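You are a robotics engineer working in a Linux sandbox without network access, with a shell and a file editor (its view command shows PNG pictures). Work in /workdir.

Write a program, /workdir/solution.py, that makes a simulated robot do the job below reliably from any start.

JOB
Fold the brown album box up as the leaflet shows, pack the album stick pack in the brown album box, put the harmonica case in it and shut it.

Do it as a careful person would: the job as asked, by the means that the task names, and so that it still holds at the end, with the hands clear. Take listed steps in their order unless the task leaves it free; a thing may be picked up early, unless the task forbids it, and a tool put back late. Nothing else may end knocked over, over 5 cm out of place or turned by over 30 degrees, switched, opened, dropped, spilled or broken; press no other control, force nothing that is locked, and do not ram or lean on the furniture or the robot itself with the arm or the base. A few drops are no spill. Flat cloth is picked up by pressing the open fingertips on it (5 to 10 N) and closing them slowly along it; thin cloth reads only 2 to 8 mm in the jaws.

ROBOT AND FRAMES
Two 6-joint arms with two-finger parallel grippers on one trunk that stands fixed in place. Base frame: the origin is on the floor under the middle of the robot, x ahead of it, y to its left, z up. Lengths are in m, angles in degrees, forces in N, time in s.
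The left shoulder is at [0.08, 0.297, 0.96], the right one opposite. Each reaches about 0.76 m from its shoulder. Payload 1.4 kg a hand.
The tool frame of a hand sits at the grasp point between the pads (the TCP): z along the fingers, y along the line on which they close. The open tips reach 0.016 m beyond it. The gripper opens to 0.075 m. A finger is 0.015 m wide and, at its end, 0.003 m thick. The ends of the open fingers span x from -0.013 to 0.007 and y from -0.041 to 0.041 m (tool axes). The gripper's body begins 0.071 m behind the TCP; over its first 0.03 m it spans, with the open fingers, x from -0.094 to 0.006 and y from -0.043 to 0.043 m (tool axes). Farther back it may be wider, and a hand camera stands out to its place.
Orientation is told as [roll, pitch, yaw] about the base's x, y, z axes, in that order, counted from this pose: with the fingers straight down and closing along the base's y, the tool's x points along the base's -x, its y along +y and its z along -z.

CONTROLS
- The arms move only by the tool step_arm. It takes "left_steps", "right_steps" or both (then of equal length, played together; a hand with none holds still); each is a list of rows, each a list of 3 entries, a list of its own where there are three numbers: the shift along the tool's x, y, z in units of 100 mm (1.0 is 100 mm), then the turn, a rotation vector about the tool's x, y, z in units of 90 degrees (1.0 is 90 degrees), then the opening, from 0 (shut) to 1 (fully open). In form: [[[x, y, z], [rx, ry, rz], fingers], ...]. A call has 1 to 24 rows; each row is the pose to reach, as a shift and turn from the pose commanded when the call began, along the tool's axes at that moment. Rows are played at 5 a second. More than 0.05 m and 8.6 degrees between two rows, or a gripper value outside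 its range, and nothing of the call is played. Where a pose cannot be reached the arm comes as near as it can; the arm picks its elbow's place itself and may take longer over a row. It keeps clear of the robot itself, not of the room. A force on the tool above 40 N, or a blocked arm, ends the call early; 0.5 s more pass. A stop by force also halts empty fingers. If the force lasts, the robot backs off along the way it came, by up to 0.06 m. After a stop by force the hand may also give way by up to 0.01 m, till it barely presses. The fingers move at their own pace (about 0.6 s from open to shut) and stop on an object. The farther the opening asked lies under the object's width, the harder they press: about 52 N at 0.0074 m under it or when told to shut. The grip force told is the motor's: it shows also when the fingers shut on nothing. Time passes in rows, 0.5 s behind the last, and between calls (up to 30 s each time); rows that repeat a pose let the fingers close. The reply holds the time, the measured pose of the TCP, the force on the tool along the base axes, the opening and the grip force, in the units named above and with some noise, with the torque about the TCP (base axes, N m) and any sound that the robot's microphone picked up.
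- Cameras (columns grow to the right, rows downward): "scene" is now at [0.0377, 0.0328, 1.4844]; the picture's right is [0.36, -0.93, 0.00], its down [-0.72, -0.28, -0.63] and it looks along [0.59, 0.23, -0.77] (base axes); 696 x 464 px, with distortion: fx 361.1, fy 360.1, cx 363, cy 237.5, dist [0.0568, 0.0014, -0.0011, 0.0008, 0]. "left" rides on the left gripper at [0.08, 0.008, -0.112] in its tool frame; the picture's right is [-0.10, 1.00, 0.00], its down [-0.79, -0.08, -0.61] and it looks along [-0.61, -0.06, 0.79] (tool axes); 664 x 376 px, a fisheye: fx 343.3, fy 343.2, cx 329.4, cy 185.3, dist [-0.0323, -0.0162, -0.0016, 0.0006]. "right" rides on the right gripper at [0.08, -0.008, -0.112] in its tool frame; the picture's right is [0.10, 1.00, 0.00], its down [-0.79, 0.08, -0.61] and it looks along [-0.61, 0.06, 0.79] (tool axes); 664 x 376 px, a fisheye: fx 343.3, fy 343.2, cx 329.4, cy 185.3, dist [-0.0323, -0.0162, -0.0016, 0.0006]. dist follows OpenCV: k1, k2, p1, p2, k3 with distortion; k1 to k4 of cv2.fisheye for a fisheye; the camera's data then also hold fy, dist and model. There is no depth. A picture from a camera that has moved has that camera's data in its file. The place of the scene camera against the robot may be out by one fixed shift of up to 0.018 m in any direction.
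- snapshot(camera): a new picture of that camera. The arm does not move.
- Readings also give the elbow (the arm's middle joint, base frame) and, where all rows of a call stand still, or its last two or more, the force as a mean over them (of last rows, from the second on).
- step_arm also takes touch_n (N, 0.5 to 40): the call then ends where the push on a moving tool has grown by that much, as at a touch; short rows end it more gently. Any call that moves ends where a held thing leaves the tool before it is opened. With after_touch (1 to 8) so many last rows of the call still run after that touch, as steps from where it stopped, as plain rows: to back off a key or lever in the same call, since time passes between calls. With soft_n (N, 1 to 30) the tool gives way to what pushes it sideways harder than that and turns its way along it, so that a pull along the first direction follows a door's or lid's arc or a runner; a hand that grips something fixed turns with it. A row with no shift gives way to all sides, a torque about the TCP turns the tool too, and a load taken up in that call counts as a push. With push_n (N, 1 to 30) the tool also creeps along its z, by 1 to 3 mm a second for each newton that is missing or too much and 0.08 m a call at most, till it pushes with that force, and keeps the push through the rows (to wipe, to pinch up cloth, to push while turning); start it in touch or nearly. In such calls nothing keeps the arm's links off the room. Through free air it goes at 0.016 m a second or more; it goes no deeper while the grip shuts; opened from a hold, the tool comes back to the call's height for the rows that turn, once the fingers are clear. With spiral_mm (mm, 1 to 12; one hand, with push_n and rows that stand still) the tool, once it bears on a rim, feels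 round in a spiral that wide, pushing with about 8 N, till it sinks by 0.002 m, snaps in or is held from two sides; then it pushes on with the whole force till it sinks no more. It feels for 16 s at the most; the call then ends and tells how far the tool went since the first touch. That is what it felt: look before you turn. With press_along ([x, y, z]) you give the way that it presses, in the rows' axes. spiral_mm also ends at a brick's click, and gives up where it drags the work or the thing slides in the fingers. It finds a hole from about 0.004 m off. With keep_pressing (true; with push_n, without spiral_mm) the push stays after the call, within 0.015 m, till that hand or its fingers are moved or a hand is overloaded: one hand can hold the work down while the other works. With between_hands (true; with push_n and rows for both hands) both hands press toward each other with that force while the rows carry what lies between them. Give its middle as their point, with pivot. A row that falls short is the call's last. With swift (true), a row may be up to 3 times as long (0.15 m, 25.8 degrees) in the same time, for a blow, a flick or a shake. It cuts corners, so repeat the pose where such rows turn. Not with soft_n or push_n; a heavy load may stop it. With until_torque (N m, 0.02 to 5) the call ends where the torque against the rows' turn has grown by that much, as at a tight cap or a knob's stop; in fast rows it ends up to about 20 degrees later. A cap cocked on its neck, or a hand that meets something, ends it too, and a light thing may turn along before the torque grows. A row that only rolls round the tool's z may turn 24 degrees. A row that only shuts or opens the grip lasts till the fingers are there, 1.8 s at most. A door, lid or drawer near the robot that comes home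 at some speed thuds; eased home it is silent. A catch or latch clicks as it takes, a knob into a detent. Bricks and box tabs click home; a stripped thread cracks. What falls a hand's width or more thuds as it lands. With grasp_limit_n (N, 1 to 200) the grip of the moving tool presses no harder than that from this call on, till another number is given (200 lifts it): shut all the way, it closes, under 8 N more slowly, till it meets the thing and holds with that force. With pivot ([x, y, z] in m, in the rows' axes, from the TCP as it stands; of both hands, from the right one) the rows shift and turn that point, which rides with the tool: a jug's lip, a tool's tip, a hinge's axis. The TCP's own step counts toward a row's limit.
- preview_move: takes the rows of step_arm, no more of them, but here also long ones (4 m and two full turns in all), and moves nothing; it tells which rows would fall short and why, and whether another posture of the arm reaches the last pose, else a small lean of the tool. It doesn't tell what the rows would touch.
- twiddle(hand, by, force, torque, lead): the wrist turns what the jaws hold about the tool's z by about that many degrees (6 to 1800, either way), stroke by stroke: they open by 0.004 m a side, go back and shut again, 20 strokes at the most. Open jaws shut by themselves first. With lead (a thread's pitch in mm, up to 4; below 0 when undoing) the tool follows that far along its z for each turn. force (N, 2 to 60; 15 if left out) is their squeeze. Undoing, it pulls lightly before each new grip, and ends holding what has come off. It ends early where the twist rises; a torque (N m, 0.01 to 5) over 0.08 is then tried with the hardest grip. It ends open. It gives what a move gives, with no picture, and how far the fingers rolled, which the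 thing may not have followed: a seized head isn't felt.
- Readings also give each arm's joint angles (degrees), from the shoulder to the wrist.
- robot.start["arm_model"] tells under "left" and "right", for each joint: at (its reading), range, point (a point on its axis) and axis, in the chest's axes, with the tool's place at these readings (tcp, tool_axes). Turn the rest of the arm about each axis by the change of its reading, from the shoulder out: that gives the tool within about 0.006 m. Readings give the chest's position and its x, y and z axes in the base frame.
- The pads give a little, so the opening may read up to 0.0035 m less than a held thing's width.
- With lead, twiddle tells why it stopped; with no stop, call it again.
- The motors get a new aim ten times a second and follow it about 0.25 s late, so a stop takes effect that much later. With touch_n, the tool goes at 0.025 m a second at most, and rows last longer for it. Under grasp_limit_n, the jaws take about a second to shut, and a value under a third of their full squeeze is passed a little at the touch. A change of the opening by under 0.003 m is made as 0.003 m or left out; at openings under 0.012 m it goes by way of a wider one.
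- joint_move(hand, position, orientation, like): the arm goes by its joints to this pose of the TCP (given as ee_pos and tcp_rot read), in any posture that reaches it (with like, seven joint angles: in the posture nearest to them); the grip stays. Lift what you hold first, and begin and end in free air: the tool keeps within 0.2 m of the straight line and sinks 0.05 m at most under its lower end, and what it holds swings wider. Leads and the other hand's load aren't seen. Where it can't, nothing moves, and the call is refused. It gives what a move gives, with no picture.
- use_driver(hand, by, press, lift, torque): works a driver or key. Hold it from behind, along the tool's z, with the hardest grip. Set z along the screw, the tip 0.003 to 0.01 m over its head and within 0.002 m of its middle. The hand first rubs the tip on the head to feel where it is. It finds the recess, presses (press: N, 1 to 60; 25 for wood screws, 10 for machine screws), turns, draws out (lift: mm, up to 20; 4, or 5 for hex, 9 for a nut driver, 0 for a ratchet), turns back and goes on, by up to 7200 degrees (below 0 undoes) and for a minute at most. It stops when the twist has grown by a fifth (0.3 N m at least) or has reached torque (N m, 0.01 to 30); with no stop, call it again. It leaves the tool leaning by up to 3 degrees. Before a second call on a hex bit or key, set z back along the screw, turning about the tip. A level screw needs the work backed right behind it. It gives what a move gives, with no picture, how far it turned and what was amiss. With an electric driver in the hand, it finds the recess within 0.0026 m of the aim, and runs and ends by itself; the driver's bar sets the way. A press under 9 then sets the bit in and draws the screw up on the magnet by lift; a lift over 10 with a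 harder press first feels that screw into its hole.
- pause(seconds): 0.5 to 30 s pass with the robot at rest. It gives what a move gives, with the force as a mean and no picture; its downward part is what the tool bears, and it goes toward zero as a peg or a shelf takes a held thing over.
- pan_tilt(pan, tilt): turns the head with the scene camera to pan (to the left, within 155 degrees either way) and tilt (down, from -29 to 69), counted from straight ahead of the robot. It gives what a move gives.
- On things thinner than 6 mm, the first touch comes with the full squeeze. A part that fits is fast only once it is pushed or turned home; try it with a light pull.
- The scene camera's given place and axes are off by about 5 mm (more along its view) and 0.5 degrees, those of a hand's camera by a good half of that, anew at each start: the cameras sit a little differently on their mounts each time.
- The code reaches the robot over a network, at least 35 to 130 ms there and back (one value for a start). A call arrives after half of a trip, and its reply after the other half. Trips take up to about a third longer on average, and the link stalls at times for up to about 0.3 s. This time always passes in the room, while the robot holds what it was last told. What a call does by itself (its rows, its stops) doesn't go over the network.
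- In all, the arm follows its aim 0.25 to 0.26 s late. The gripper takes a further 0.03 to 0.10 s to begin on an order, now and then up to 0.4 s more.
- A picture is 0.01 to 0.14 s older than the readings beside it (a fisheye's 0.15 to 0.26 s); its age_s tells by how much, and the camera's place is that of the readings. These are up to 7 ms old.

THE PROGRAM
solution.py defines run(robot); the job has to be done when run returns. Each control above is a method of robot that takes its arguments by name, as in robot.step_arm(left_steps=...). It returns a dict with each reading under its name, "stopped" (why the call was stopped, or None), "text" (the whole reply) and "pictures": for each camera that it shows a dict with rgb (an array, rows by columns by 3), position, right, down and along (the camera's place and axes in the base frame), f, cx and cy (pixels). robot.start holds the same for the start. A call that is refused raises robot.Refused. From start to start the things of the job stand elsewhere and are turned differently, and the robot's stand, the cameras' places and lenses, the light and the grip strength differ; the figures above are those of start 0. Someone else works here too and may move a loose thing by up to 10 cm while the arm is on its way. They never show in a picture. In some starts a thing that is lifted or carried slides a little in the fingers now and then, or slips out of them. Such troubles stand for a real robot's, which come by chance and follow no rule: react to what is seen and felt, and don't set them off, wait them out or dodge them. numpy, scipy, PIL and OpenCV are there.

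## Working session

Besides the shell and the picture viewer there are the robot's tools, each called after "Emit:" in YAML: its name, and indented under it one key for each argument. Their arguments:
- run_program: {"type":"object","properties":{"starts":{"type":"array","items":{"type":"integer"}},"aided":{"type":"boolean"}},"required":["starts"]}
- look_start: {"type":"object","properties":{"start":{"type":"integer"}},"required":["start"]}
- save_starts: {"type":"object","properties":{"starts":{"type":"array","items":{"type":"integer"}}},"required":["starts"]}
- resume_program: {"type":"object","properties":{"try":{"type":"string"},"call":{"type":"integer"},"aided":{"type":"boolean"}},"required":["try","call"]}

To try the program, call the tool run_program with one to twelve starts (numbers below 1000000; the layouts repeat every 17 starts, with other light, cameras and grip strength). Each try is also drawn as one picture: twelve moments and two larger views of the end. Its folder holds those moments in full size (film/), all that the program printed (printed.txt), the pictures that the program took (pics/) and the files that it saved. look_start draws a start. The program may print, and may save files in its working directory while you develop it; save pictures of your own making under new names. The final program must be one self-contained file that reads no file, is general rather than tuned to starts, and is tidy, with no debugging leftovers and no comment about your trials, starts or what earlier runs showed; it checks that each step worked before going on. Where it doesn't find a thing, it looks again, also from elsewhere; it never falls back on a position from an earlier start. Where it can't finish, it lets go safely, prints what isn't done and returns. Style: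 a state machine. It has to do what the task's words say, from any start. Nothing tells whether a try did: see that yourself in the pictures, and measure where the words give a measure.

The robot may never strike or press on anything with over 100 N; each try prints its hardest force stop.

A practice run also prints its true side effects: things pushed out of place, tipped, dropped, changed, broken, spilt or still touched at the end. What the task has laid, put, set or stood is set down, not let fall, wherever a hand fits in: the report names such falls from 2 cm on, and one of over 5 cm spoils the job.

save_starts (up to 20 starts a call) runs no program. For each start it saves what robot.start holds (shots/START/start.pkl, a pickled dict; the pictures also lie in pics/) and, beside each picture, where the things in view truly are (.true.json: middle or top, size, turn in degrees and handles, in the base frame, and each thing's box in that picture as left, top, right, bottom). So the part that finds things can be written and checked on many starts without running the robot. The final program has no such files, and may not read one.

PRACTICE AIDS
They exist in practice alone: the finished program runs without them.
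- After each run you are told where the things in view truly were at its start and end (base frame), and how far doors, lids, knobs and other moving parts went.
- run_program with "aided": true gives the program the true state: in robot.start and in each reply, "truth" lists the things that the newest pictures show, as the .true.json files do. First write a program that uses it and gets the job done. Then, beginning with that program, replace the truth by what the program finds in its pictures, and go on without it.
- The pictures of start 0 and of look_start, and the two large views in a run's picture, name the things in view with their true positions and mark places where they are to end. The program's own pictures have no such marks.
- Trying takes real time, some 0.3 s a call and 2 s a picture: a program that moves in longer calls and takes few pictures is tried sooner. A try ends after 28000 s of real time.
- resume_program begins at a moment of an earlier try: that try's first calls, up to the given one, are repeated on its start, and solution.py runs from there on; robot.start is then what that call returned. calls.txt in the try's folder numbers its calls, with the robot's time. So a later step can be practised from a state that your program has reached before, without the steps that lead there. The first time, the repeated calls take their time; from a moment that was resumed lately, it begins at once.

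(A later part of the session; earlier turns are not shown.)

View /tmp/m.png

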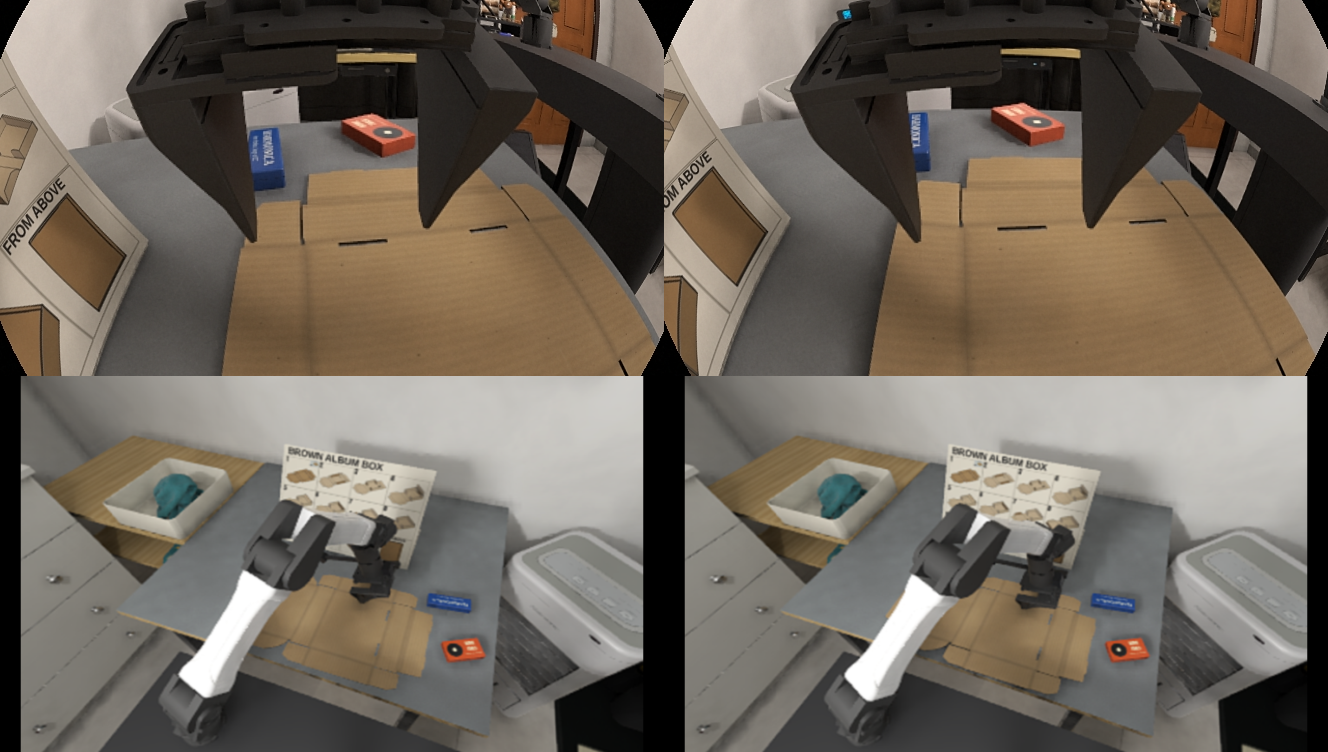

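```bash
cd /workdir/runs; f(){ grep -vE '^[0-9]+ travel [LR] w[0-9]+( g[0-9]+)?$' $1/log.txt; }; for s in 6 15 0; do echo "### $s"; f 055_start$s | sed -n '/== sides 0/,/== ears 0/p' | grep -E 'LOOK|ROOM|PLACE|STOP|TROUBLE|slide|take|leave' | grep -vE 'LOOK.*\] *$' | cut -c1-110 | uniq; done | awk '{printf "%s; ", $0; if ($0 ~ /LOOK|###/) printf "\n"}' | sed 's/ROOM//g' | cut -c1-260
```

```text
### 6; 
 [('l', 'side L', 0, 1, 0)] '13') [453.1 149.8  -7. ]; 35 LOOK l ok 0.92 dbox[-8.5 -0.5 -0.4] sL=6/7; 
 [('l', 'side L', 0, 1, 0)] '12') [452.5 148.8  -7.3]; 46 LOOK l ok 0.90 dbox[-7.6  0.1 -0.3] sL=16/18; 
 [('l', 'side L', 0, 1, 0)] '12') [452.4 149.4  -7.3]; 57 LOOK l ok 0.88 dbox[-7.  -0.7 -1.1] sL=26/29; 
 [('l', 'side L', 0, 1, 20)] '13') [461.5 148.5  -7.2]; 59 LOOK l ok 0.96 dbox[-6.5  0.2 -1.1] sL=27/29; 
70 LOOK l ok 0.82 dbox[-7.1  0.7 -0.9] sL=43/43; 
 [('l', 'side L', 0, 1, 20)] '14') [462.1 149.   -6.8]; 81 LOOK l ok 0.95 dbox[-8.   1.8 -1. ] sL=71/70; 
 [('l', 'side L', 0, 1, 20)] '14') [460.7 150.2  -7. ]; 91 LOOK l ok 0.93 dbox[-7.4  1.2 -1. ] sL=80/80; 
 [('l', 'side L', 0, 1, 20)] '14') [461.6 149.3  -7. ]; 101 LOOK l ok 0.93 dbox[-6.4  0.6 -1.4] sL=80/81; 
 [('l', 'side L', 0, 1, 20)] '13') [466.1 146.6  -6.7]; 111 LOOK l ok 0.95 dbox[-6.1 -0.2 -1.9] sL=81/81; 
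 [('l', 'side L', 0, 1, 20)] '11') [475.9 140.9  -5.9]; 121 LOOK l ok 0.96 dbox[-5.2 -1.2 -2.3] sL=80/81; 
 [('l', 'side L', 0, 1, 20)] '10') [484.6 137.2  -5.1]; 131 LOOK l ok 0.91 dbox[-5.1 -0.2 -3. ] sL=81/82; 
 [('l', 'side L', 0, 1, 20)] '8') [496.8 134.6  -4. ]; 141 LOOK l ok 0.95 dbox[-4.3 -1.3 -3.4] sL=80/82; 
 [('l', 'side L', 0, 1, 20)] '7') [504.5 131.5  -3.4]; 151 LOOK l ok 0.90 dbox[-4.4 -1.7 -4. ] sL=81/82; 
PLACE [512.8 128.1  -2.8] -> [460. 180.  -1.] 5 16 cpu 3; 155 take L (-102,29,30) w32; 156 take L (-101,28,30) w2 g52 sL=90 box(515,128,-3); 157 slide_box L (-153,75,30) w2 g52 box(467,178,-1); 158 leave L (-153,76,30) w28 sL=82; 159 leave L (-156,78,84) w28; 
 [('l', 'side L', 0, 1, 20)] '16') [467.8 177.7  -1. ]; 184 LOOK l ok 0.90 dbox[-8.4  4.2  0.9] sL=82/82; 
 [('l', 'side L', 0, 1, 20)] '15') [474.9 174.9  -0.5]; 194 LOOK l ok 0.87 dbox[-11.5   5.6   0.3] sL=84/82; 
 [('l', 'side L', 0, 1, 20)] '14') [479.7 174.5   0.2]; 204 LOOK l ok 0.89 dbox[-7.4  4.2  0.1] sL=81/82; 
 [('l', 'side L', 0, 1, 20)] '13') [489.3 171.7   0.8]; 214 LOOK l ok 0.94 dbox[-6.1  5.3 -0.4] sL=81/82; 
 [('l', 'side L', 0, 1, 20)] '11') [499.5 171.    1.7]; 224 LOOK l ok 0.93 dbox[-6.6  3.6 -1.1] sL=81/82; 
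### 15; 
 [('l', 'side L', 0, -1, 0)] '25') [416.2  70.5  44.3]; 35 LOOK l ok 0.93 dbox[-3.8 -1.2 -0.6] sL=9/9; 
 [('l', 'side L', 0, -1, 0)] '25') [417.6  71.   44. ]; 46 LOOK l ok 0.97 dbox[-2.9 -0.7 -0.9] sL=20/20; 
 [('l', 'side L', 0, -1, 0)] '25') [423.2  76.3  44.6]; 57 LOOK l ok 0.96 dbox[-2.6 -0.7 -2. ] sL=31/31; 
 [('l', 'side L', 0, -1, 0)] '25') [432.3  87.1  45.4]; 68 LOOK l FAIL 0.23 dbox[-10.6  -8.9  -3.4] sL=85/33; 
 [('l', 'side L', 0, -1, 0)] '25') [440.3  95.3  46.8]; 79 LOOK l ok 0.90 dbox[-2.3  0.3 -2.9] sL=66/66; 
 [('l', 'side L', 0, -1, 0)] '25') [440.4  96.2  45.9]; 89 LOOK l ok 0.91 dbox[-2.8 -0.6 -3.1] sL=81/81; 
 [('l', 'side L', 0, -1, 0)] '25') [440.6  96.   45.9]; 99 LOOK l ok 0.85 dbox[-2.7 -0.6 -3.2] beL=0/-2 sL=85/85; 
PLACE [441.2  96.2  45.9] -> [340.   40.   20.3] 9 23 cpu 2; 101 LOOK l ok 0.89 dbox[-2.2 -0.5 -3. ] beL=0/-2; 
102 take L (-100,-18,29) w32; 103 take L (-98,-18,28) w2 g52 sL=90; 104 slide_box L (-206,59,28) w2 g52 box(344,42,21); 105 leave L (-207,60,28) w28 sL=85; 106 leave L (-207,59,84) w28; 108 LOOK l ok 0.78 dbox[-3.7  1.1 -3.3] beL=0/-2; 
 [('l', 'side R', 0, 1, -10)] '23') [339.7  39.1  20.8]; 110 LOOK l ok 0.84 dbox[-3.   2.7 -3.7] beL=0/-2; 
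121 LOOK l ok 0.85 dbox[-3.4  3.6 -3.4] beL=0/-2 sR=10/10; 
 [('l', 'side R', 0, 1, -10)] '23') [333.5  39.7  19.7]; 132 LOOK l ok 0.92 dbox[-2.4  4.2 -2.5] beL=0/-2 sR=17/18; 
 [('l', 'side R', -25, 1, 0)] '23') [322.6  37.1  18.6]; 145 LOOK l ok 0.82 dbox[-4.5  3.4 -1.1] sR=27/28; 
 [('l', 'side R', 0, 1, 0)] '25') [306.   32.7  18. ]; 158 LOOK l FAIL 0.16 dbox[12.3  8.4  1.5] sR=85/29; 
 [('l', 'side R', 0, 1, 0)] '25') [290.2  26.8  15.4]; 169 LOOK l FAIL 0.19 dbox[14.2  7.3  1.9] sR=85/29; 
 [('l', 'side R', 0, 1, 0)] '25') [272.1  22.4  12.5]; 180 LOOK l FAIL 0.18 dbox[14.9  6.   2.2] sR=85/30; 
 [('l', 'side R', 0, 1, 0)] '25') [253.2  19.4   9.2]; 191 LOOK l FAIL 0.23 dbox[13.9  4.   2.2] sR=85/30; 
 [('l', 'side R', 0, 1, 10)] '13') [235.3  18.3   5.9]; 202 LOOK l FAIL 0.34 dbox[8.4 3.7 1.3] sR=85/33; 
PLACE [223.   17.6   3.5] -> [340.   40.   20.3] 8 23 cpu 0; TROUBLE the box is out of reach; ### 0; 
 [('l', 'side L', 0, -1, 0)] '25') [429.1 228.8  40.8]; 31 lift L B(-18,4) A(39,32) th26 w63 sL=13 box(439,233,41) STOP stopped in row 5 (left hand): the force on the; 35 LOOK l ok 0.96 dbox[-6.7  0.3 -0.6] sL=13/13; 
 [('l', 'side L', 0, -1, 0)] '25') [433.8 233.3  41.2]; 46 LOOK l ok 0.97 dbox[-6.3 -0.5 -1.2] sL=26/26; 
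 [('l', 'side L', 0, -1, 0)] '25') [441.5 241.   42.4]; 57 LOOK l ok 0.90 dbox[-8.6 -0.3 -1.4] sL=46/46; 
 [('l', 'side L', 0, -1, 0)] '25') [439.8 241.3  42.3]; 68 LOOK l ok 0.95 dbox[-8.1  0.  -1.3] sL=81/80; 
 [('l', 'side L', 0, -1, 0)] '25') [440.3 241.5  42.3]; 78 LOOK l ok 0.75 dbox[-7.4 -0.2 -1. ] beL=0/-9 sL=87/87 feL=-1/-9; 
PLACE [441.2 241.6  42.6] -> [360.  180.   22.8] 8 25 cpu 2; 81 take L (-90,25,23) w32; 82 take L (-91,25,22) w2 g52 sL=88 box(453,243,42); 83 slide_box L (-174,61,22) w2 g53 sL=87 box(379,182,22); 84 leave L (-175,65,21) w28; 85 leave L (-177,70,76) w28;  [('
 [('l', 'side R', 0, 1, 0)] '25') [362.7 178.6  21.2]; 111 LOOK l ok 0.76 dbox[-11.2  -2.5  -2.3] beL=-11/-9 sR=16/16; 
 [('l', 'side R', 0, 1, 0)] '25') [359.5 177.4  20.4]; 122 LOOK l ok 0.78 dbox[-12.8  -3.   -2. ] beL=-11/-9 feL=-11/-8 sR=23/24; 
 [('l', 'side R', 0, 1, 0)] '25') [347.9 174.2  19. ]; 133 LOOK l ok 0.67 dbox[-12.9  -4.1  -1.8] feL=-11/-8 sR=29/30; 
 [('l', 'side R', 0, 1, 0)] '25') [338.1 171.2  17.5]; 144 LOOK l ok 0.71 dbox[-13.3  -3.5  -1.6] feL=-11/-8 sR=32/33; 
 [('l', 'side R', 0, 1, 0)] '25') [331.8 169.7  16.6]; 155 LOOK l ok 0.69 dbox[-13.3  -3.3  -1.4] feL=-11/-8 sR=36/36; 
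 [('l', 'side R', 0, 1, 0)] '25') [325.3 168.5  15.6]; 164 iron L B(-7,3) A(18,19) th32 w30 g2 sL=85 sR=83 STOP stopped in row 3 (left hand): the force on the tool p; 166 LOOK l ok 0.69 dbox[-13.9  -0.8  -0.3] sR=42/44; 
 [('l', 'side R', 0, 1, 0)] '25') [310.6 168.   13.9]; 177 LOOK l ok 0.72 dbox[-13.9  -0.7  -0.5] beL=-7/-9 feL=-12/-8 sR=75/76; 
 [('l', 'side R', 0, 1, 0)] '25') [305.6 165.9  13.1]; 187 LOOK l ok 0.66 dbox[-15.4   0.6   0. ] feL=-12/-8 sR=83/84; 
```

```bash
cd /workdir/runs; for d in 047_* 04[89]_* 05[0-3]_*; do python3 - $d <<'E'
import sys,re
L=open(sys.argv[1]+'/log.txt').read().split('\n'); out=[]; cur=set(); way=''
for l in L:
    m=re.match(r'\d+ (lift|scoop|iron) ',l)
    if m: cur.add(m.group(1))
    if l.startswith('ROOM'): way=re.sub(r"[ '\[\]]|side",'',l[6:40].split(']')[0])
    if 'LOOK' in l and cur:
        out.append('%s(%s)%s'%(''.join(c[0] for c in cur),way[3:],','.join(re.findall(r's[LR]=\d+/(\d+)',l)))); cur=set()
if out: print(sys.argv[1],' '.join(out)[:420])
E
done; grep -A14 -m1 "== sides 3" 055_start15/log.txt | cut -c1-90;  grep -A12 -m1 "== sides 4" 055_start15/log.txt | cut -c1-90
```

```text
047_start0 l(L,0,-1,0)2 l(L,0,-1,0)12 s(L,0,-1,0)51 i(L,25,-1,0)78 i(L,0,-1,0)84 l(R,0,1,-20)1 l(R,0,1,-20)4 l(R,0,1,-20)5 l(R,0,1,-20)11 s(R,0,1,-20)51 i(R,0,1,-20)79 i(R,0,1,-20)84
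047_start13 l(L,0,-1,0)3 l(L,0,-1,0)5 l(L,0,-1,0)9 l(L,0,-1,0)16 s(L,0,-1,0)54 i(L,0,-1,0)78 i(L,0,-1,0)83 l(R,0,1,-20)0 i(L,0,-1,-10)85 l(R,0,1,-20)0 l(R,0,1,-20)5 l(R,0,1,-20)5 l(R,0,1,-20)5 l(R,0,1,-20)5 l(R,0,1,-20)8 l(R,0,1,-20)6 l(R,0,1,-20)5 l(R,0,1,-20)6
047_start15 l(L,0,-1,0) l(L,0,-1,0) l(L,0,-1,0) l(L,0,-1,0)0 l(L,0,-1,0)6 l(L,0,-1,0)10 l(L,0,-1,0)17 s(L,0,-1,0)54 i(L,0,-1,0)79 i(L,0,-1,0)84 l(R,0,1,-20)0 l(R,-25,1,-10)1 l(R,-25,1,-10)1 l(R,-25,1,-10)1 l(R,-25,1,-10)3 l(R,-25,1,-10)13 s(R,0,1,-20)13 s(R,0,1,-10)52
047_start4 l(L,-25,-1,-10)4 l(L,-25,-1,-10)6 l(L,-25,-1,-10)14 s(L,-25,-1,-10)52 i(L,-25,-1,0)80 i(L,-25,-1,0)85 l(R,-25,1,-20)11 s(R,-25,1,-20)10 l(R,-25,1,-20)12 s(R,-25,1,-20)13 s(R,0,1,0)50 i(R,0,1,0)74 i(R,0,1,0)84
047_start6 l(L,0,1,0)3 l(L,0,1,0)4 l(L,0,1,20)4 l(L,0,1,20)4 l(L,0,1,20)10 l(L,0,1,20)11 s(L,0,1,20)10 l(L,0,1,20)17 s(L,0,1,20)52 i(L,0,1,20)79 i(L,0,1,20)84 i(L,0,1,20)84 i(L,0,1,20)84 i(L,0,1,20)84
048_start8 l()0 l()
052_start15 l()1 l()13 l()
053_start13 l()19 l()16
053_start15 l()17 l()15 l()
== sides 3 call 57 t=108 
ROOM [('l', 'side L', 0, -1, 0)] '25') [432.3  87.1  45.4]
58 iron L B(-25,8) A(50,6) th-2 w75
59 iron L B(-24,0) A(51,-2) th-2 w75
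60 iron L B(-24,-0) A(48,-3) th-2 w72
61 iron L B(-19,0) A(37,16) th15 w58 sL=53
62 iron L B(-12,1) A(27,24) th30 w45 g5 sL=67 box(438,91,46)
63 iron L B(-10,2) A(24,23) th31 w40 g11 sL=62 box(442,96,46)
64 iron L B(-11,2) A(23,23) th31 w40 g11
65 pause box(444,97,46)
66 iron L B(-21,66) A(54,67) th0 w74 sL=33
67 travel L w74
68 LOOK l FAIL 0.23 dbox[-10.6  -8.9  -3.4] sL=85/33
  box mirrored
== sides 4 call 68 t=153 
== sides 4 call 68 t=153 
ROOM [('l', 'side L', 0, -1, 0)] '25') [440.3  95.3  46.8]
69 iron L B(-26,9) A(49,6) th-2 w74
70 iron L B(-24,0) A(50,-2) th-2 w74
71 iron L B(-24,0) A(46,-3) th-2 w70
72 iron L B(-21,0) A(35,15) th14 w58 sL=56
73 iron L B(-15,1) A(22,22) th29 w43 sL=81
74 iron L B(-12,1) A(4,10) th29 w18 sL=109
75 iron L B(-12,1) A(0,8) th29 w14 sL=113
77 iron L B(-25,66) A(50,66) th0 w75 sL=66
78 travel L w75
79 LOOK l ok 0.90 dbox[-2.3  0.3 -2.9] sL=66/66
== sides 5 call 79 t=180 
```

```bash
cd /workdir/dev; cat > x2.py <<'E'
from scipy.spatial.transform import Rotation
def rpy(R): return Rotation.from_matrix(R @ DOWN).as_euler('xyz', degrees=True).tolist()
def run(robot):
    job = Job(robot); D['rig'] = rig = job.rig; L = job.arms['left']; np.set_printoptions(precision=2)
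    A = Pose((0.5, 0.15, 0.80), facing(-15), 0.075); B = Pose((0.4, 0.25, 0.86), facing(10, 10, 20), 0.075); st = L.stiction.copy()
    def probe(tag):
        for p in (B, A): L.stiction = st.copy(); job.travel(L, p)
        P(tag, 'strain', L.strain(), 'read', L.read()[0] * 1e3)
    def resync():
        p, R = L.command; r = rig.call('joint_move', hand='left', position=p.tolist(), orientation=rpy(R)); P('jm', (L.read()[0] - p) * 1e3, L.strain(), r['time'], r['text'][:100])
    probe('a'); probe('a'); resync(); probe('b')
    low = A.but(at=(0.5, 0.15, 0.743))
    L.glide(low.but(at=(0.5, 0.15, 0.75))); L.glide(low.but(push=(0, 0, -25)), dwell=6); P(rig.reply['stopped']); L.glide(A); probe('blocked'); resync(); probe('c')
    L.glide(low.but(at=(0.5, 0.15, 0.75))); L.glide(low.but(push=(0, 0, -15))); L.glide(low.but(push=(0, 0, -45))); P(rig.reply['stopped']); L.glide(A); probe('force'); resync(); probe('d')
E
./mk.sh x2.py
```

```text
(no output)
```

Emit:
run_program:
  starts: [10]

```text
start 10: the program ran to its end; ended at 48 s after 24 calls; force stops 0; side effects: none; picture: runs/056_start10/film.png
truly, at the start (base frame, m): brown album box middle [0.396, 0.147, 0.741], turned 2.0 degrees; album stick pack middle [0.41, -0.117, 0.749], turned -62.0 degrees; brown album box inside top [0.396, 0.149, 0.743], turned 2.0 degrees; harmonica case middle [0.539, -0.065, 0.751], turned 98.0 degrees; brown album box back wall middle [0.393, 0.253, 0.741], turned to -0.0 degrees (shut 90.0, open 0.0); brown album box left side middle [0.275, 0.144, 0.741], turned to 0.0 degrees (shut 90.0, open 0.0); brown album box left back ear middle [0.272, 0.249, 0.741], turned to 0.0 degrees (shut 90.0, open 0.0); brown album box front wall middle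 [0.399, 0.041, 0.741], turned to -0.0 degrees (shut 90.0, open 0.0); brown album box lid middle [0.39, 0.354, 0.741], turned to 0.0 degrees (shut 90.0, open 0.0); brown album box left front ear middle [0.278, 0.036, 0.741], turned to -0.0 degrees (shut 90.0, open 0.0); brown album box left lid wing middle [0.279, 0.354, 0.741], turned to 0.0 degrees (shut 90.0, open 0.0); brown album box right side middle [0.517, 0.15, 0.741], turned to 0.0 degrees (shut 90.0, open 0.0); brown album box right back ear middle [0.514, 0.256, 0.741], turned to 0.0 degrees (shut 90.0, open 0.0); brown album box wall top middle [0.4, 0.013, 0.741], turned to -0.0 degrees (shut 90.0, open 0.0); brown album box inner wall middle [0.401, -0.015, 0.741], turned to 0.0 degrees (shut 90.0, open 0.0); brown album box right lid wing middle [0.501, 0.36, 0.741], turned to 0.0 degrees (shut 90.0, open 0.0)
truly, at the end (base frame, m): brown album box middle [0.396, 0.147, 0.742], turned 2.0 degrees; album stick pack middle [0.41, -0.117, 0.749], turned -62.0 degrees; brown album box inside top [0.396, 0.149, 0.743], turned 2.0 degrees; harmonica case middle [0.539, -0.065, 0.751], turned 98.0 degrees; brown album box right side middle [0.517, 0.15, 0.741], turned to -0.0 degrees (shut 90.0, open 0.0); brown album box right back ear middle [0.514, 0.256, 0.742], turned to 0.1 degrees (shut 90.0, open 0.0); brown album box right front ear middle [0.52, 0.043, 0.742], turned to 0.0 degrees (shut 90.0, open 0.0); brown album box back wall middle [0.393, 0.253, 0.742], turned to 0.0 degrees (shut 90.0, open 0.0); brown album box front wall middle [0.399, 0.041, 0.742], turned to 0.0 degrees (shut 90.0, open 0.0); brown album box wall top middle [0.4, 0.013, 0.742], turned to -0.0 degrees (shut 90.0,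 open 0.0); brown album box inner wall middle [0.4, -0.014, 0.742], turned to -0.0 degrees (shut 90.0, open 0.0); brown album box right lid wing middle [0.501, 0.361, 0.742], turned to 0.0 degrees (shut 90.0, open 0.0); brown album box left side middle [0.275, 0.144, 0.741], turned to -0.0 degrees (shut 90.0, open 0.0); brown album box lid middle [0.39, 0.354, 0.742], turned to -0.0 degrees (shut 90.0, open 0.0); album box leaflet middle [0.725, 0.275, 0.873], turned -90.0 degrees; brown album box left back ear middle [0.272, 0.249, 0.742], turned to 0.0 degrees (shut 90.0, open 0.0)
truly, parts that move: brown album box back wall turns from 90 (shut) to 0 (open) degrees: -0 at the start, -0 to -0 on the way, 0 at the end; brown album box left side turns from 90 (shut) to 0 (open) degrees: 0 at the start, 0 to 0 on the way, -0 at the end; brown album box left back ear turns from 90 (shut) to 0 (open) degrees: 0 at the start, 0 to 0 on the way, 0 at the end; brown album box front wall turns from 90 (shut) to 0 (open) degrees: -0 at the start, -0 to -0 on the way, 0 at the end; brown album box lid turns from 90 (shut) to 0 (open) degrees: 0 at the start, 0 to 0 on the way, -0 at the end; brown album box left front ear turns from 90 (shut) to 0 (open) degrees: -0 at the start, -0 to -0 on the way, -0 at the end; brown album box left lid wing turns from 90 (shut) to 0 (open) degrees: 0 at the start, 0 to 0 on the way, -0 at the end; brown album box right side turns from 90 (shut) to 0 (open) degrees: 0 at the start, 0 to 0 on the way, -0 at the end
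```

```bash
cd /workdir/dev; W=260 ./last | grep -v "^[0-9]* \(probe\|travel\)"
```

```text
#### 056_start10
a strain [-0.18  0.39  0.96 -0.06  0.64  0.41] read [502.2 147.6 815.5]
a strain [-0.3   1.26 -1.1   1.25  0.35  0.39] read [500.7 148.2 813.8]
5 joint_move
jm [4.22 1.34 4.85] [-0.24  1.23 -1.04  1.21  0.35  0.45] 9.3 time: 9.3
left_ee_pos: [0.5006, 0.1477, 0.8139]
left_tcp_rot: [-0.4, -0.3, -15.0]
left_contact_force
b strain [-0.24  1.72 -1.92  1.3   0.43  0.25] read [498.4 148.8 814.4]
8 <module> L (497,151,9) w75
9 <module> L (496,151,3) w75
None
10 <module> L (502,148,61) w75
blocked strain [-0.26  1.54 -1.66  1.02  0.42  0.34] read [498.  149.  814.2]
13 joint_move
jm [3.62 1.24 4.55] [-0.14  0.7  -0.13  0.43  0.52  0.36] 26.5 time: 26.5
left_ee_pos: [0.5, 0.1476, 0.8136]
left_tcp_rot: [-0.2, 0.1, -15.2]
left_contact_force: [
c strain [-0.2   1.63 -1.9   1.27  0.42  0.49] read [498.  148.4 813.8]
16 <module> L (498,151,9) w75
17 <module> L (496,151,4) w75
18 <module> L (488,152,7) w75 STOP stopped in row 9 (left hand): the arm was blocked (hand on something outside); t
stopped in row 9 (left hand): the arm was blocked (hand on something outside); the commanded pose is now the measured one
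19 <module> L (504,146,47) w75
force strain [ 0.08  0.1  -2.06  4.13  0.9   0.47] read [504.5 145.3 799.2]
22 joint_move
jm [ 0.52  1.04 -1.35] [ 0.02  0.23 -0.72  0.67  0.57  0.41] 43.2 time: 43.2
left_ee_pos: [0.4969, 0.1474, 0.8077]
left_tcp_rot: [-0.1, 0.9, -15.3]
left_contact_force
d strain [-0.11  1.7  -2.14  2.04  0.46  0.38] read [500.  147.2 812.9]
```

```bash
cd /workdir/runs; f(){ grep -vE '^[0-9]+ travel [LR] w[0-9]+( g[0-9]+)?$' $1/log.txt; }; f 055_start0 | sed -n '/== ears 0/,/== front 0/p' | grep -E 'LOOK.*=|ROOM|PLACE|STOP' | cut -c1-100;  f 055_start0 | sed -n '/== front 0/,$p' | cut -c1-150
```

```text
PLACE [297.7 165.2  12.6] -> [360.  180.   22.8] 5 16 cpu 0
ROOM [('r', 'front ear L', -1, 30)] '15') [358.9 177.5  21.9]
208 LOOK r ok 0.97 dbox[-12.4  -0.4   0.1] feL=79/80
ROOM [('r', 'front ear L', -1, 15)] '14') [357.4 183.8  26. ]
216 LOOK r ok 0.96 dbox[-10.5  -1.   -0.1] feL=87/88
ROOM [('l', 'front ear R', 1, 30)] '8') [360.7 182.6  27. ]
228 LOOK l ok 0.95 dbox[-9.6  5.1 -5.5] feR=74/75
ROOM [('l', 'front ear R', 1, 30)] '16') [358.9 205.4  17.3]
236 LOOK l ok 0.94 dbox[-9.7  4.8 -6.6] feR=87/88
PLACE [355.1 211.   14.9] -> [400.  200.   34.8] 6 11 cpu 1
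PLACE [355.1 211.   14.9] -> [400.  200.   34.8] 6 11 cpu 0
245 LOOK l ok 0.82 dbox[-11.1   1.4  -0.4] feL=85/88
ROOM [('l', 'back ear L', -1, 30)] '11') [396.2 196.5  33.8]
256 LOOK l ok 0.91 dbox[-9.8  3.6  0.3] beL=83/83
PLACE [388.8 178.4  26.4] -> [380.  180.   28.8] 2 23 cpu 0
ROOM [('l', 'back ear R', 1, 0)] '25') [388.8 178.4  26.4]
267 LOOK l ok 0.89 dbox[-11.4   1.8   0.4] beR=87/88
PLACE [388.5 172.9  27.6] -> [400.  180.   28.8] 2 16 cpu 0
ROOM [('l', 'back ear L', -1, 30)] '12') [388.5 172.9  27.6]
277 LOOK l ok 0.88 dbox[-11.2   3.7   0.2] beL=91/91
== front 0 call 277 t=627 beL=91 beR=88 feL=88 feR=88 sL=87 sR=78
ROOM [('l', 'side R', 48, -1, 20), ('r', 0, -1, 25)] '20') [384.  163.7  23.3]
280 LOOK r ok 0.83 dbox[-12.2   1.5  -0.1] feR=90/88
283 LOOK l ok 0.79 dbox[-11.1   1.3  -0.2]
284 take L (97,49,23) w32
285 take L (98,47,22) w2 g52 sR=89 box(396,161,23)
286 raise_wall L (99,65,40) w2 g52 back=26 lid=4 box(393,173,23,t30)
287 raise_wall R B(78,104) A(78,104) th-35 w0 g36
288 raise_wall R B(52,128) A(52,128) th-34 w0 g36 front=6 inner=2 top=2
289 raise_wall R B(21,153) A(21,153) th-28 w0 g36 front=19 inner=8 sR=91 top=9 wR=2 box(392,178,22,t30)
290 raise_wall R B(-2,165) A(-2,165) th-18 w0 g35 front=35
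291 raise_wall L (95,53,22) w2 g52 R B(18,84) A(18,84) th-19 w0 g35 back=9 front=70 feR=89 inner=6 lid=-0 top=7 box(390,166,22,t4)
292 raise_wall L (95,53,21) w2 g52
293 roll R B(3,81) A(3,81) th-15 w0 g35 front=85 sR=87 box(390,165,22)
294 roll R B(-7,80) A(-7,80) th-15 w0 g35 front=90 feL=90 top=9
295 roll R B(-17,77) A(-17,77) th-14 w0 g35 feL=93 feR=92 inner=12 top=21
296 roll R B(-29,69) A(-18,66) th-14 w11 feL=95 feR=94 top=44
297 roll R B(-47,61) A(1,47) th-16 w50 top=65
298 roll R B(-47,50) A(0,36) th-16 w50 top=76
299 roll R B(-47,46) A(-2,36) th-13 w46 g3 inner=16 top=80
300 roll R B(-43,41) A(-3,35) th-9 w41 g3 inner=25
301 roll R B(-34,31) A(-2,29) th-3 w32 g5 feL=94 inner=48
302 roll R B(-31,10) A(-1,10) th-0 w30 feL=92 feR=92 inner=71 top=82
303 roll R B(-29,-1) A(-3,-1) th-0 w26 g2 feL=90 feR=90 inner=78
304 lock R B(-22,2) A(-1,1) th-2 w21 front=89 inner=94 top=72 STOP left-tool
305 lock R B(-24,1) A(-3,0) th-2 w21 g2
306 lock R B(-22,1) A(-3,0) th-2 w19 g9 inner=96
307 lock R B(-18,2) A(-2,1) th-1 w16 inner=103 top=69 box(390,167,22) STOP left-tool
308 lock R B(-19,1) A(-5,1) th-2 w14 g3
309 lock R B(-15,1) A(-3,1) th-1 w12 g5 inner=107 STOP left-tool
310 lock R B(-17,1) A(-5,1) th-2 w12 g4
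311 lock R B(-10,1) A(-2,1) th-2 w8 g52 inner=110 STOP left-tool
312 lock R B(-10,1) A(-2,1) th-1 w8 g52
313 lock R B(-10,1) A(-1,1) th-1 w9 g22
314 lock R B(-10,1) A(-2,1) th-1 w8 g52
315 lock R B(-10,1) A(-1,1) th-1 w9 g18
316 lock R B(-10,1) A(-0,1) th-1 w10 g6 box(390,165,22)
317 lock R B(-14,1) A(-3,1) th-1 w12 g2 inner=108 box(390,167,21)
318 lock R B(-10,1) A(-1,1) th-1 w9 g22 inner=110
319 lock R B(-9,1) A(-1,1) th-1 w8 g52
320 lock R B(-10,1) A(-1,1) th-1 w9 g17
321 lock R B(-8,1) A(1,1) th-1 w9 g7 box(391,165,22)
322 lock R B(-13,1) A(-2,1) th-1 w12 g5 inner=107
323 lock R B(-30,5) A(2,5) th-1 w32 inner=88 top=63
324 lock R B(-21,69) A(11,69) th0 w32 back=7 front=52 feL=89 feR=88 inner=65 top=45 box(388,161,21,t2)
326 leave L (120,34,58) w28 sR=82 box(393,162,21)
327 leave L (113,40,114) w28
330 LOOK r ok 0.70 dbox[-8.7 -2.   0.2] back=6/7 front=55/52 sR=85/82 top=76/45 inner=102/65 feR=90/88
TROUBLE the front wall has sprung back
331 let_go L (-9,422,271) w74
332 let_go L (-9,422,271) w74
333 let_go R (8,-89,125) w75
334 let_go R (8,-89,125) w75
END t=730 back=7 beL=91 beR=88 flap=0 front=52 feL=89 feR=88 inner=65 lid=-2 sL=87 sR=82 top=45 wL=0 wR=1
```

```bash
cd /workdir/runs; grep -l "click" 0[34]*/log.txt 0[34]*/printed.txt 2>/dev/null | tr '\n' ' '; f=$(grep -l "click" 0[34]*/log.txt | tail -1); echo; echo $f; grep -B32 -m1 "click" $f | cut -c1-130
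```

```text
033_start13/log.txt 046_start13/log.txt 
046_start13/log.txt
303 start B[-24.   5.] A[6. 5.] th 0 w 29 g 0 back=9 front=90 inner=102 beL=89 feL=90 sL=89 lid=-1 beR=89 feR=90 wR=1 sR=91 top=77
304 up B[-28.  44.] A[ 2. 44.] th -1 w 30 g 0 back=9 front=90 inner=102 beL=89 feL=90 sL=89 lid=-1 beR=89 feR=90 wR=1 sR=91 top=77
309 press 2 B[-19.  34.] A[-19.  34.] th -2 w 0 g 45 back=9 front=90 inner=101 beL=89 feL=90 sL=89 lid=-1 beR=89 feR=90 wR=1 sR=91
310 press 5 B[-21.  28.] A[-21.  28.] th -2 w 0 g 45 back=9 front=90 inner=100 beL=89 feL=90 sL=89 lid=-1 beR=89 feR=90 wR=1 sR=91
  TEXT 311 heard: click, click
```

```bash
cd /workdir/runs; for r in 033 04{0,1,2,3,4,5}; do echo "## $r"; grep -E "inner=(8[5-9]|9[0-9]|1[01][0-9])" ${r}_start13/log.txt | sed -E 's/ (back|beL|feL|sL|lid|beR|feR|wR|wL|sR)=-?[0-9]+//g' | cut -c1-80 | head -22; done | head -90
```

```text
## 033
292 start B[-8.  7.] A[0. 7.] th -0 w 9 g 39 front=90 inner=111 top=69 box(372,2
294 left off B[-7.  7.] A[2. 7.] th -0 w 9 g 38 front=90 inner=111 top=69 box(37
295 over B[-7.  7.] A[2. 7.] th -0 w 9 g 38 front=90 inner=111 top=69 box(372,20
297 press 4 [ 79.2 -68.6  50.9] B[-5.  7.] A[3. 6.] th -0 w 9 g 39 front=90 inne
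298 press 10 [ 80.3 -69.9  49.7] B[-4.  7.] A[5. 6.] th -0 w 9 g 38 front=90 inn
299 press 16 [ 79.9 -69.8  48.8] B[-4.  7.] A[5. 6.] th -0 w 9 g 38 front=90 inn
300 press 22 [ 79.7 -69.5  47.9] B[-4.  7.] A[5. 7.] th -0 w 9 g 38 front=90 inn
301 gap 10 B[-7.  6.] A[3. 6.] th -1 w 10 g 2 front=90 inner=95 top=85 box(373,2
302 gap 12 B[-6.  6.] A[6. 6.] th -0 w 13 g 0 front=90 inner=95 top=86 box(373,2
303 gap 16 B[-6.  6.] A[10.  6.] th -0 w 16 g 1 front=90 inner=94 top=86 box(373
304 gap 25 B[-4.  6.] A[21.  6.] th 1 w 25 g 0 front=90 inner=94 top=86 box(374,
305 left off B[-4.  6.] A[21.  7.] th 1 w 25 g 0 front=90 inner=94 top=86 box(37
306 up B[-13.  74.] A[26. 76.] th 2 w 40 g 0 front=89 inner=94 top=86 box(374,20
CHECKPOINT front 306 front=89 inner=94 top=86 box(374,201,28,z0,t0)
## 040
430 down tip [226.   1.] felt [0.6 0.4] inner=94 flap=92 box(489,52,14,z0,t0)
431 touch tip [204.  -2.] felt [-3.8 -1.9] inner=94 flap=92 box(489,52,14,z0,t0)
432 lid 10 tip [202.  20.] felt [-4.9 -1.1] inner=94 flap=92 box(489,52,14,z0,t0
433 lid 20 tip [188.  53.] felt [-2.3 -0.3] inner=94 flap=92 box(489,52,14,z1,t0
434 lid 30 tip [176.  80.] felt [-2.4 -0.8] inner=94 flap=92 box(489,52,14,z1,t0
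435 lid 45 tip [144. 117.] felt [-2.1 -0.1] inner=94 flap=92 box(489,52,14,z1,t0
436 lid 60 tip [104. 144.] felt [-1.9 -0.6] inner=94 flap=92 box(489,52,14,z2,t1
438 lid 75 tip [ 62. 152.] felt [-1.7 -0.9] inner=94 flap=92 box(489,52,14,z2,t1
439 lid 90 tip [ 23. 146.] felt [-1.2 -0.9] inner=94 flap=92 box(489,52,14,z1,t1
440 lid 105 tip [-10. 134.] felt [-0.9 -0.8] inner=94 flap=92 box(489,52,14,z1,t
441 lid 120 tip [-33. 124.] felt [-2.4 -1.8] inner=94 flap=92 box(489,52,14,z1,t
442 lid 130 tip [-50. 114.] felt [-1.9 -1.1] inner=94 flap=92 box(489,52,14,z1,t
444 lid 140 tip [-61. 104.] felt [-1.7 -0.7] inner=94 flap=92 box(489,52,14,z1,t
445 lid 150 tip [-71.  92.] felt [-1.5 -1.2] inner=94 flap=92 box(489,52,14,z1,t
446 lid 158 tip [-76.  80.] felt [-1.8 -1.7] inner=94 flap=92 box(489,52,14,z0,t
CHECKPOINT ajar 447 front=89 inner=94 flap=92 top=86 box(489,52,14,z0,t0)
448 holder off tip [-77.  80.] felt [-1.7 -1.4] inner=94 flap=92 box(489,51,14,z
449 lid 163 tip [-80.  73.] felt [-1.4 -2.6] inner=94 flap=92 box(489,51,14,z0,t
450 lid 168 tip [-81.  73.] felt [-2.5 -5.9] inner=94 flap=92 box(489,51,14,z0,t
451 lid 174 tip [-81.  72.] felt [ -4.1 -10.7] inner=94 flap=92 box(489,51,14,z0
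452 lid 180 tip [-82.  70.] felt [ -4.7 -14.8] inner=94 flap=92 box(489,51,14,z0
455 off tip [-54. 148.] felt [-0.4  0.3] inner=94 flap=89 box(489,51,14,z0,t0)
## 041
448 holder off tip [-77.  80.] felt [-1.6 -1.5] inner=94 flap=92 box(489,52,14,z
449 ajar tip [-79.  77.] felt [-1.4 -1.7] inner=94 flap=92 box(489,51,14,z0,t0)
450 flap tip [-79.  77.] felt [-1.4 -1.7] inner=94 flap=97 box(489,51,14,z0,t0)
451 flap tip [-79.  77.] felt [-1.4 -1.6] inner=94 flap=108 box(489,51,14,z0,t0)
453 in tip [-83.  65.] felt [-1.3 -1.7] inner=94 flap=110 box(489,51,14,z0,t0)
454 off tip [-83.  65.] felt [-1.2 -1.6] inner=94 flap=96 box(489,51,14,z0,t0)
CHECKPOINT tucked 454 front=89 inner=94 flap=96 top=86 box(489,51,14,z0,t0)
455 lid 172 tip [-85.  54.] felt [-1.  -2.3] inner=94 flap=92 box(489,51,14,z0,t
456 lid 176 tip [-86.  53.] felt [-1.  -2.9] inner=94 flap=92 box(489,51,14,z0,t
457 lid 180 tip [-87.  47.] felt [-1.3 -5.3] inner=94 flap=90 box(489,51,14,z0,t
458 lid 180 tip [-87.  47.] felt [-1.5 -9.6] inner=94 flap=90 box(489,51,14,z0,t
459 off tip [-55. 151.] felt [0.  1.1] inner=94 flap=92 box(481,57,12,z0,t0)
461 later tip [-55. 153.] felt [-0.3  0.3] inner=94 flap=92 box(481,57,12,z0,t0)
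## 042
417 down tip [223.   7.] felt [ 0.7 -0.9] inner=94 flap=23 box(489,51,14,z0,t0)
418 touch tip [194.   2.] felt [-0.6 -1. ] inner=94 flap=30 box(489,51,14,z0,t0)
419 lid 30 tip [169.  87.] felt [-0.6 -0.6] inner=94 flap=38 box(489,51,14,z0,t0
420 lid 60 tip [ 92. 152.] felt [-0.2 -0.2] inner=94 box(489,51,14,z0,t0)
421 lid 90 tip [  7. 140.] felt [-0.5 -1. ] inner=94 box(489,51,14,z0,t0)
422 lid 120 tip [-16.  83.] felt [ 0.1 -0.1] inner=94 box(489,51,14,z0,t0)
423 lid 135 tip [-10.  63.] felt [-0.5 -1. ] inner=94 box(489,51,14,z0,t0)
424 holder off tip [-9. 61.] felt [-0.4 -0.5] inner=94 box(489,50,14,z0,t0)
425 lid 143 tip [-12.  54.] felt [-1.  -1.5] inner=94 box(489,50,14,z0,t0)
426 lid 150 tip [-14.  56.] felt [-1.1 -1.3] inner=94 box(489,50,14,z0,t0)
427 lid 155 tip [-19.  55.] felt [-0.4 -1.2] inner=94 box(489,50,14,z0,t0)
428 lid 155 tip [-15.  50.] felt [-0.6 -0.7] inner=94 box(489,50,14,z0,t0)
CHECKPOINT ajar 430 front=89 inner=94 top=86 box(489,50,14,z0,t0)
433 flap 55 tip [27. 32.] felt [0.3 1.3] inner=94 box(489,50,14,z0,t0)
434 flap 65 tip [27. 32.] felt [0.3 1.4] inner=94 box(489,50,14,z0,t0)
## 043
417 down tip [236.  -2.] felt [-1.5 -1.8] inner=94 flap=50 box(489,51,14,z0,t0)
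418 touch tip [198.  -2.] felt [-1.2 -0.6] inner=94 flap=54 box(489,51,14,z0,t0)
419 lid 30 tip [171.  84.] felt [-1.8 -0.9] inner=94 flap=50 box(489,51,14,z1,t0
420 lid 60 tip [ 99. 149.] felt [-1.5  0.2] inner=94 flap=49 box(489,51,14,z2,t1
421 lid 90 tip [ 12. 139.] felt [-0.8 -0.5] inner=94 flap=49 box(489,51,14,z1,t0
422 lid 120 tip [-19.  93.] felt [-0.6 -1.9] inner=94 flap=49 box(489,51,14,z0,t
423 lid 135 tip [-12.  73.] felt [-1.3 -2.8] inner=94 flap=49 box(489,51,14,z0,t
424 holder off tip [-12.  73.] felt [-1.3 -3. ] inner=94 flap=49 box(489,50,14,z
425 lid 143 tip [-18.  66.] felt [-1.1 -3.3] inner=94 flap=49 box(489,50,14,z0,t
426 lid 150 tip [-18.  61.] felt [-1.3 -4.5] inner=94 flap=49 box(489,50,14,z0,t
427 lid 155 tip [-20.  55.] felt [-1.  -4.8] inner=94 flap=49 box(489,50,14,z0,t
428 lid 155 tip [-20.  54.] felt [-0.6 -4.5] inner=94 flap=49 box(489,50,14,z0,t
CHECKPOINT ajar 430 front=89 inner=94 flap=49 top=86 box(489,50,14,z0,t0)
432 flap 55 tip [-20.  54.] felt [-0.8 -4.4] inner=94 flap=54 box(489,51,14,z0,t
433 flap 65 tip [-21.  54.] felt [-0.7 -3.1] inner=94 flap=67 box(489,51,14,z0,t
434 flap 75 tip [-21.  53.] felt [-0.6 -2.1] inner=94 flap=73 box(489,51,14,z0,t
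435 flap 85 tip [-18.  53.] felt [-1.6 -2.7] inner=94 flap=81 box(489,51,14,z0,t
436 flap 95 tip [-18.  54.] felt [-2.6 -2.9] inner=94 flap=90 box(488,51,14,z0,t
437 flap 103 tip [-17.  54.] felt [-3. -3.] inner=94 flap=89 box(487,54,14,z0,t0
438 flap 108 tip [-18.  54.] felt [-3.2 -3.2] inner=94 flap=89 box(487,54,14,z0,
439 down 4 tip [-17.  50.] felt [-4.1 -4.1] inner=94 flap=84 box(487,54,14,z0,t0
```

```bash
cd /workdir/runs; f=$(grep -l "top=77" 0[34]*/log.txt | head -5); echo $f; for g in $f; do echo "## $g"; grep -B16 -m1 "inner=10[0-9].*top=77\|top=77.*inner=10" $g | sed -E 's/ (back|beL|feL|sL|lid|beR|feR|wR|wL)=-?[0-9]+//g' | cut -c1-90; done | tail -42; cat ../dev/r5.py | head -20
```

```text
032_start13/log.txt 045_start13/log.txt 046_start13/log.txt
## 032_start13/log.txt
## 045_start13/log.txt
291 start B[-24.   6.] A[2. 6.] th -0 w 26 g 1 front=88 inner=84 sR=90 top=78 box(373,201,
292 aim 21 21.4 B[-27.   5.] A[-6.  4.] th -1 w 21 g 4 front=89 inner=86 sR=90 top=79 box(
294 aim 18 17.6 B[-27.   6.] A[-9.  5.] th -3 w 18 g 1 front=90 inner=107 sR=91 top=70 box
295 aim 15 15.0 B[-24.   6.] A[-9.  6.] th -2 w 15 g 2 front=90 inner=107 sR=91 top=70 box
296 aim 12 12.5 B[-22.   6.] A[-10.   5.] th -2 w 12 g 3 front=90 inner=107 sR=91 top=70 b
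297 aim 9 9.9 B[-20.   6.] A[-10.   6.] th -2 w 10 g 16 front=90 inner=109 sR=91 top=70 bo
298 aim 6 9.0 B[-19.   6.] A[-10.   6.] th -2 w 9 g 30 front=90 inner=108 sR=91 top=72 box
299 aim 3 9.0 B[-19.   6.] A[-10.   6.] th -2 w 9 g 30 front=90 inner=108 sR=91 top=72 box
300 aim 6 9.0 B[-19.   6.] A[-10.   6.] th -2 w 9 g 30 front=90 inner=108 sR=91 top=72 box
301 aim 9 9.0 B[-19.   6.] A[-10.   6.] th -2 w 9 g 24 front=90 inner=104 sR=91 top=76 box
302 aim 12 11.8 B[-22.   6.] A[-10.   6.] th -2 w 12 g 0 front=90 inner=102 sR=91 top=77 b
## 046_start13/log.txt
303 start B[-24.   5.] A[6. 5.] th 0 w 29 g 0 front=90 inner=102 sR=91 top=77 box(373,204,
def run(robot):
    rig, b = restore(robot, BLOB); L, R = rig.arms['left'], rig.arms['right']; rig.n = 303
    R.command = R.read(); L.command = L.read(); mirror(rig, True)
    grip = Straddle(b.frames(), 'front', 0, -1, 25); CUR.update(rig=rig, arm=R, crease='front', grip=grip); rep('start')
    R.glide(grip.pose((-8, 6), 0, 0, 30), grip.pose((-8, 70), 0, 0, 30)); rep('up')
    R.glide(grip.pose((-8, 110), 0, 0, 75), dwell=2); rig.view('right')
    R.glide(grip.pose((-3, 70), 0, 0, 0), dwell=3); R.glide(grip.pose((-3, 56), 0, 0, 0), dwell=1)
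    last = None
    for f in (2, 5, 8, 11, 14, 17, 20):
        p = grip.pose((-3, 51), 0, 0, 0, press=f); R.glide(p, dwell=2, start=last, speed=0.02); last = p; rep('press %d' % f)
        if 'click' in rig.reply['text']: break
    R.glide(grip.pose((-3, 51), 0, 0, 0), grip.pose((-8, 110), 0, 0, 75), start=last); rep('open'); rig.view('right')
```

```bash
cd /workdir/dev; python3 - <<'E'
from ed import *
edit('dbg.py',("""        if abs(v - D['shown'].get(k, 0)) > 1.4: s += ' %s=%.0f' % (short(k), v); D['shown'][k] = v""","""        if k in OPT.get('fine', ()): s += ' %s=%.1f' % (short(k), v)
        elif abs(v - D['shown'].get(k, 0)) > 1.9: s += ' %s=%.0f' % (short(k), v); D['shown'][k] = v"""))
edit('40_arm.py',
("""        self.goal, self.lead = None, np.zeros(3)              # the last pose asked for, and how far beyond it aims
""","""        self.goal, self.lead = None, np.zeros(3)              # the last pose asked for, and how far beyond it aims
        self.doubt = 0.0                                      # how unsure the command is, since a call was cut short
"""),
('''learns how much the joints stick."""''','''learns how much the joints stick and trail."""'''),
("""        excess = np.clip(self.strain() * self.drift - self.friction(self.q), -0.3, 0.3)
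        self.stiction = np.maximum(self.stiction + 0.15 * excess * (abs(path[-1] - path[-2]) > 3), 0.05)
""","""        excess, moved = self.strain() - self.drift * self.friction(self.q), abs(path[-1] - path[-2]) > 3
        self.stiction += 0.15 * (1 - self.doubt) * moved * np.clip(excess * self.drift, -0.3, 0.3)
        self.stiction = np.maximum(self.stiction, 0.05)
        self.command = forward(self.hand, inverse(self.hand, *self.command)[0] - self.doubt * excess)[:2]
        self.doubt /= 1 + self.doubt
"""),
("""                    arm.goal, arm.load = None, np.zeros(6)
""","""                    arm.goal, arm.load, arm.doubt = None, np.zeros(6), 1.0
"""))
edit('50_strokes.py',
("""            return self.heel(depth, tilt, np.interp(tilt, tilts, spans), press=np.interp(tilt, (15, 28), (25, 17)),
                             inward=5, twist=twist, squeeze=np.interp(tilt, (-2.3, 8, 26), (11, 13, 14)))""",
"""            late = np.clip((tilt - 10) / 18, 0, 1)
            return self.heel(depth, tilt, np.interp(tilt, tilts, spans), press=25 - 7 * late, inward=5 - 4 * late,
                             twist=twist, squeeze=np.interp(tilt, (-2.3, 8, 26), (11, 13, 14)))"""),
("spin=25, dwell=3)","spin=25)"),
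("grasp_limit_n=21 if angle < 10 else 15","grasp_limit_n=21 if angle < 5 else 16"),
("""press=self.PRESS),
                  grasp_limit_n=8 if angle > 45 else 12)
        way, rate = [], np.interp(angle, (25, 50), (0.62, 0.42))""","""press=self.PRESS),
                  grasp_limit_n=8 if angle < 70 else 9.5)
        way = []"""),
("(a - angle) * rate","(a - angle) * 0.4"),
('''    def scoop(self, arm, angle, top=20):
        """Gets the outer finger under the raised edge, closes on the panel and turns it up."""
        height, room = (self.afloat[2] - self.origin[2]) * 1000, self.edge_height(angle)
        self.origin, angle = self.afloat, angle + self.slope
        first = float(np.clip(angle - 30 + min(height, 8), -22, 0))
''','''    def scooping_tilt(self, angle):
        return float(np.clip(angle + self.slope - 30 + min((self.afloat[2] - self.origin[2]) * 1000, 8), -22, 0))

    def scoop(self, arm, angle, top=20):
        """Gets the outer finger under the raised edge, closes on the panel and turns it up."""
        height, room, first = (self.afloat[2] - self.origin[2]) * 1000, self.edge_height(angle), self.scooping_tilt(angle)
        self.origin, angle = self.afloat, angle + self.slope
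'''))
edit('70_job.py',
("""        half_up = angle >= (27 if crease.startswith("side") else 38)
        if half_up:
            goal = stroke.iron(arm, angle, self.goals.get(crease, overbend))
            self.touched(**{crease: (angle - 8, 85, 110)})
        elif crease.startswith("side") or stroke.edge_height(angle) < 9:
            stroke.lift(arm, angle)
            self.touched(**{crease: (0, angle + 17, 50)})
        else:
            stroke.scoop(arm, angle)
            self.touched(**{crease: (0, 54, 75)})
        self.get_ready(arm, Folder, way)
        if half_up:
            self.goals[crease] = min(goal + np.clip(1.6 * (88 - self.angle(crease)), 4, 12), 172)
""","""        under = [stroke.toe((stroke.length + 8, up), stroke.scooping_tilt(angle), 50) for up in (0, 50)]
        if angle >= 42:
            goal = stroke.iron(arm, angle, self.goals.get(crease, overbend))
            self.touched(**{crease: (angle - 8, 75, 110)})
        elif stroke.edge_height(angle) > 12 and self.site.room(arm.hand, under)[0] > 2:
            stroke.scoop(arm, angle)
            self.touched(**{crease: (0, 54, 75)})
        else:
            stroke.lift(arm, angle)
            self.touched(**{crease: (0, angle + 12, 55)})
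        self.get_ready(arm, Folder, way)
        if angle >= 42:
            self.goals[crease] = min(goal + np.clip(1.6 * (88 - self.angle(crease)), 4, 12), 172)
        self.ironed[crease] += angle >= 65

    def stands(self, crease, least):
        \"\"\"Whether a panel is far enough up; a little less will do for each time that it has been gone over.\"\"\"
        return self.angle(crease) >= least - 3 * self.ironed[crease]
"""),
("if self.angle(side) < 83]","if not self.stands(side, 84)]"),
("                  150)","                  145)"),
("        self.steps = {}\n","        self.ironed = dict.fromkeys(CREASES, 0)\n        self.steps = {}\n"),
("""(("wing R", 38), ("wing L", 38), ("flap", 38), ("wing L", 87), ("wing R", 87)):
            if self.angle(crease) < least:""","""(("wing R", 42), ("wing L", 42), ("flap", 38), ("wing L", 88), ("wing R", 88)):
            if not self.stands(crease, least):"""))
edit('dbg.py',("job.planner = Planner(job.site, job.belief.box); job.work(state)","job.planner = Planner(job.site, job.belief.box); [vars(a).setdefault('doubt', 1.0) for a in job.arms.values()]; job.work(state)"))
E
cat > x1.py <<'E'
def lock(self, arm):
    OPT['fine'] = ('top', 'inner'); OPT['stop'] = 'click'
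    def pose(up, gap, **k): return self.pose((1.5, up), gap / 2, 0, gap, **k)
    arm.glide(pose(6, 21, inward=3, press=3), pose(6, 15, inward=3, press=3), dwell=1, speed=0.02)
    for limit, high in ((8, 22), (12, 22), (18, 25), (12, 32)):
        P('-- limit', limit, high)
        arm.glide(pose(high, 15, inward=1), speed=0.03)
        arm.glide(pose(high, 10, squeeze=10), dwell=4, grasp_limit_n=limit)
        for up in np.linspace(high, 6, 4)[1:]:
            arm.glide(pose(up, 10, squeeze=10, press=limit), speed=0.008)
        arm.glide(pose(6, 10, squeeze=10, press=2))
        arm.glide(pose(6, 15), dwell=3, grasp_limit_n=200); P('   g', arm.rig.reply['right_grip_force'], arm.width)
        if tangles(D['T'])['top'] > 75: break
    raise SystemExit
Roller.lock = lock
E
python3 embed.py 055_0:277; ./mk.sh o.py st.py x1.py
```

```text
055_start0 277 159587
```

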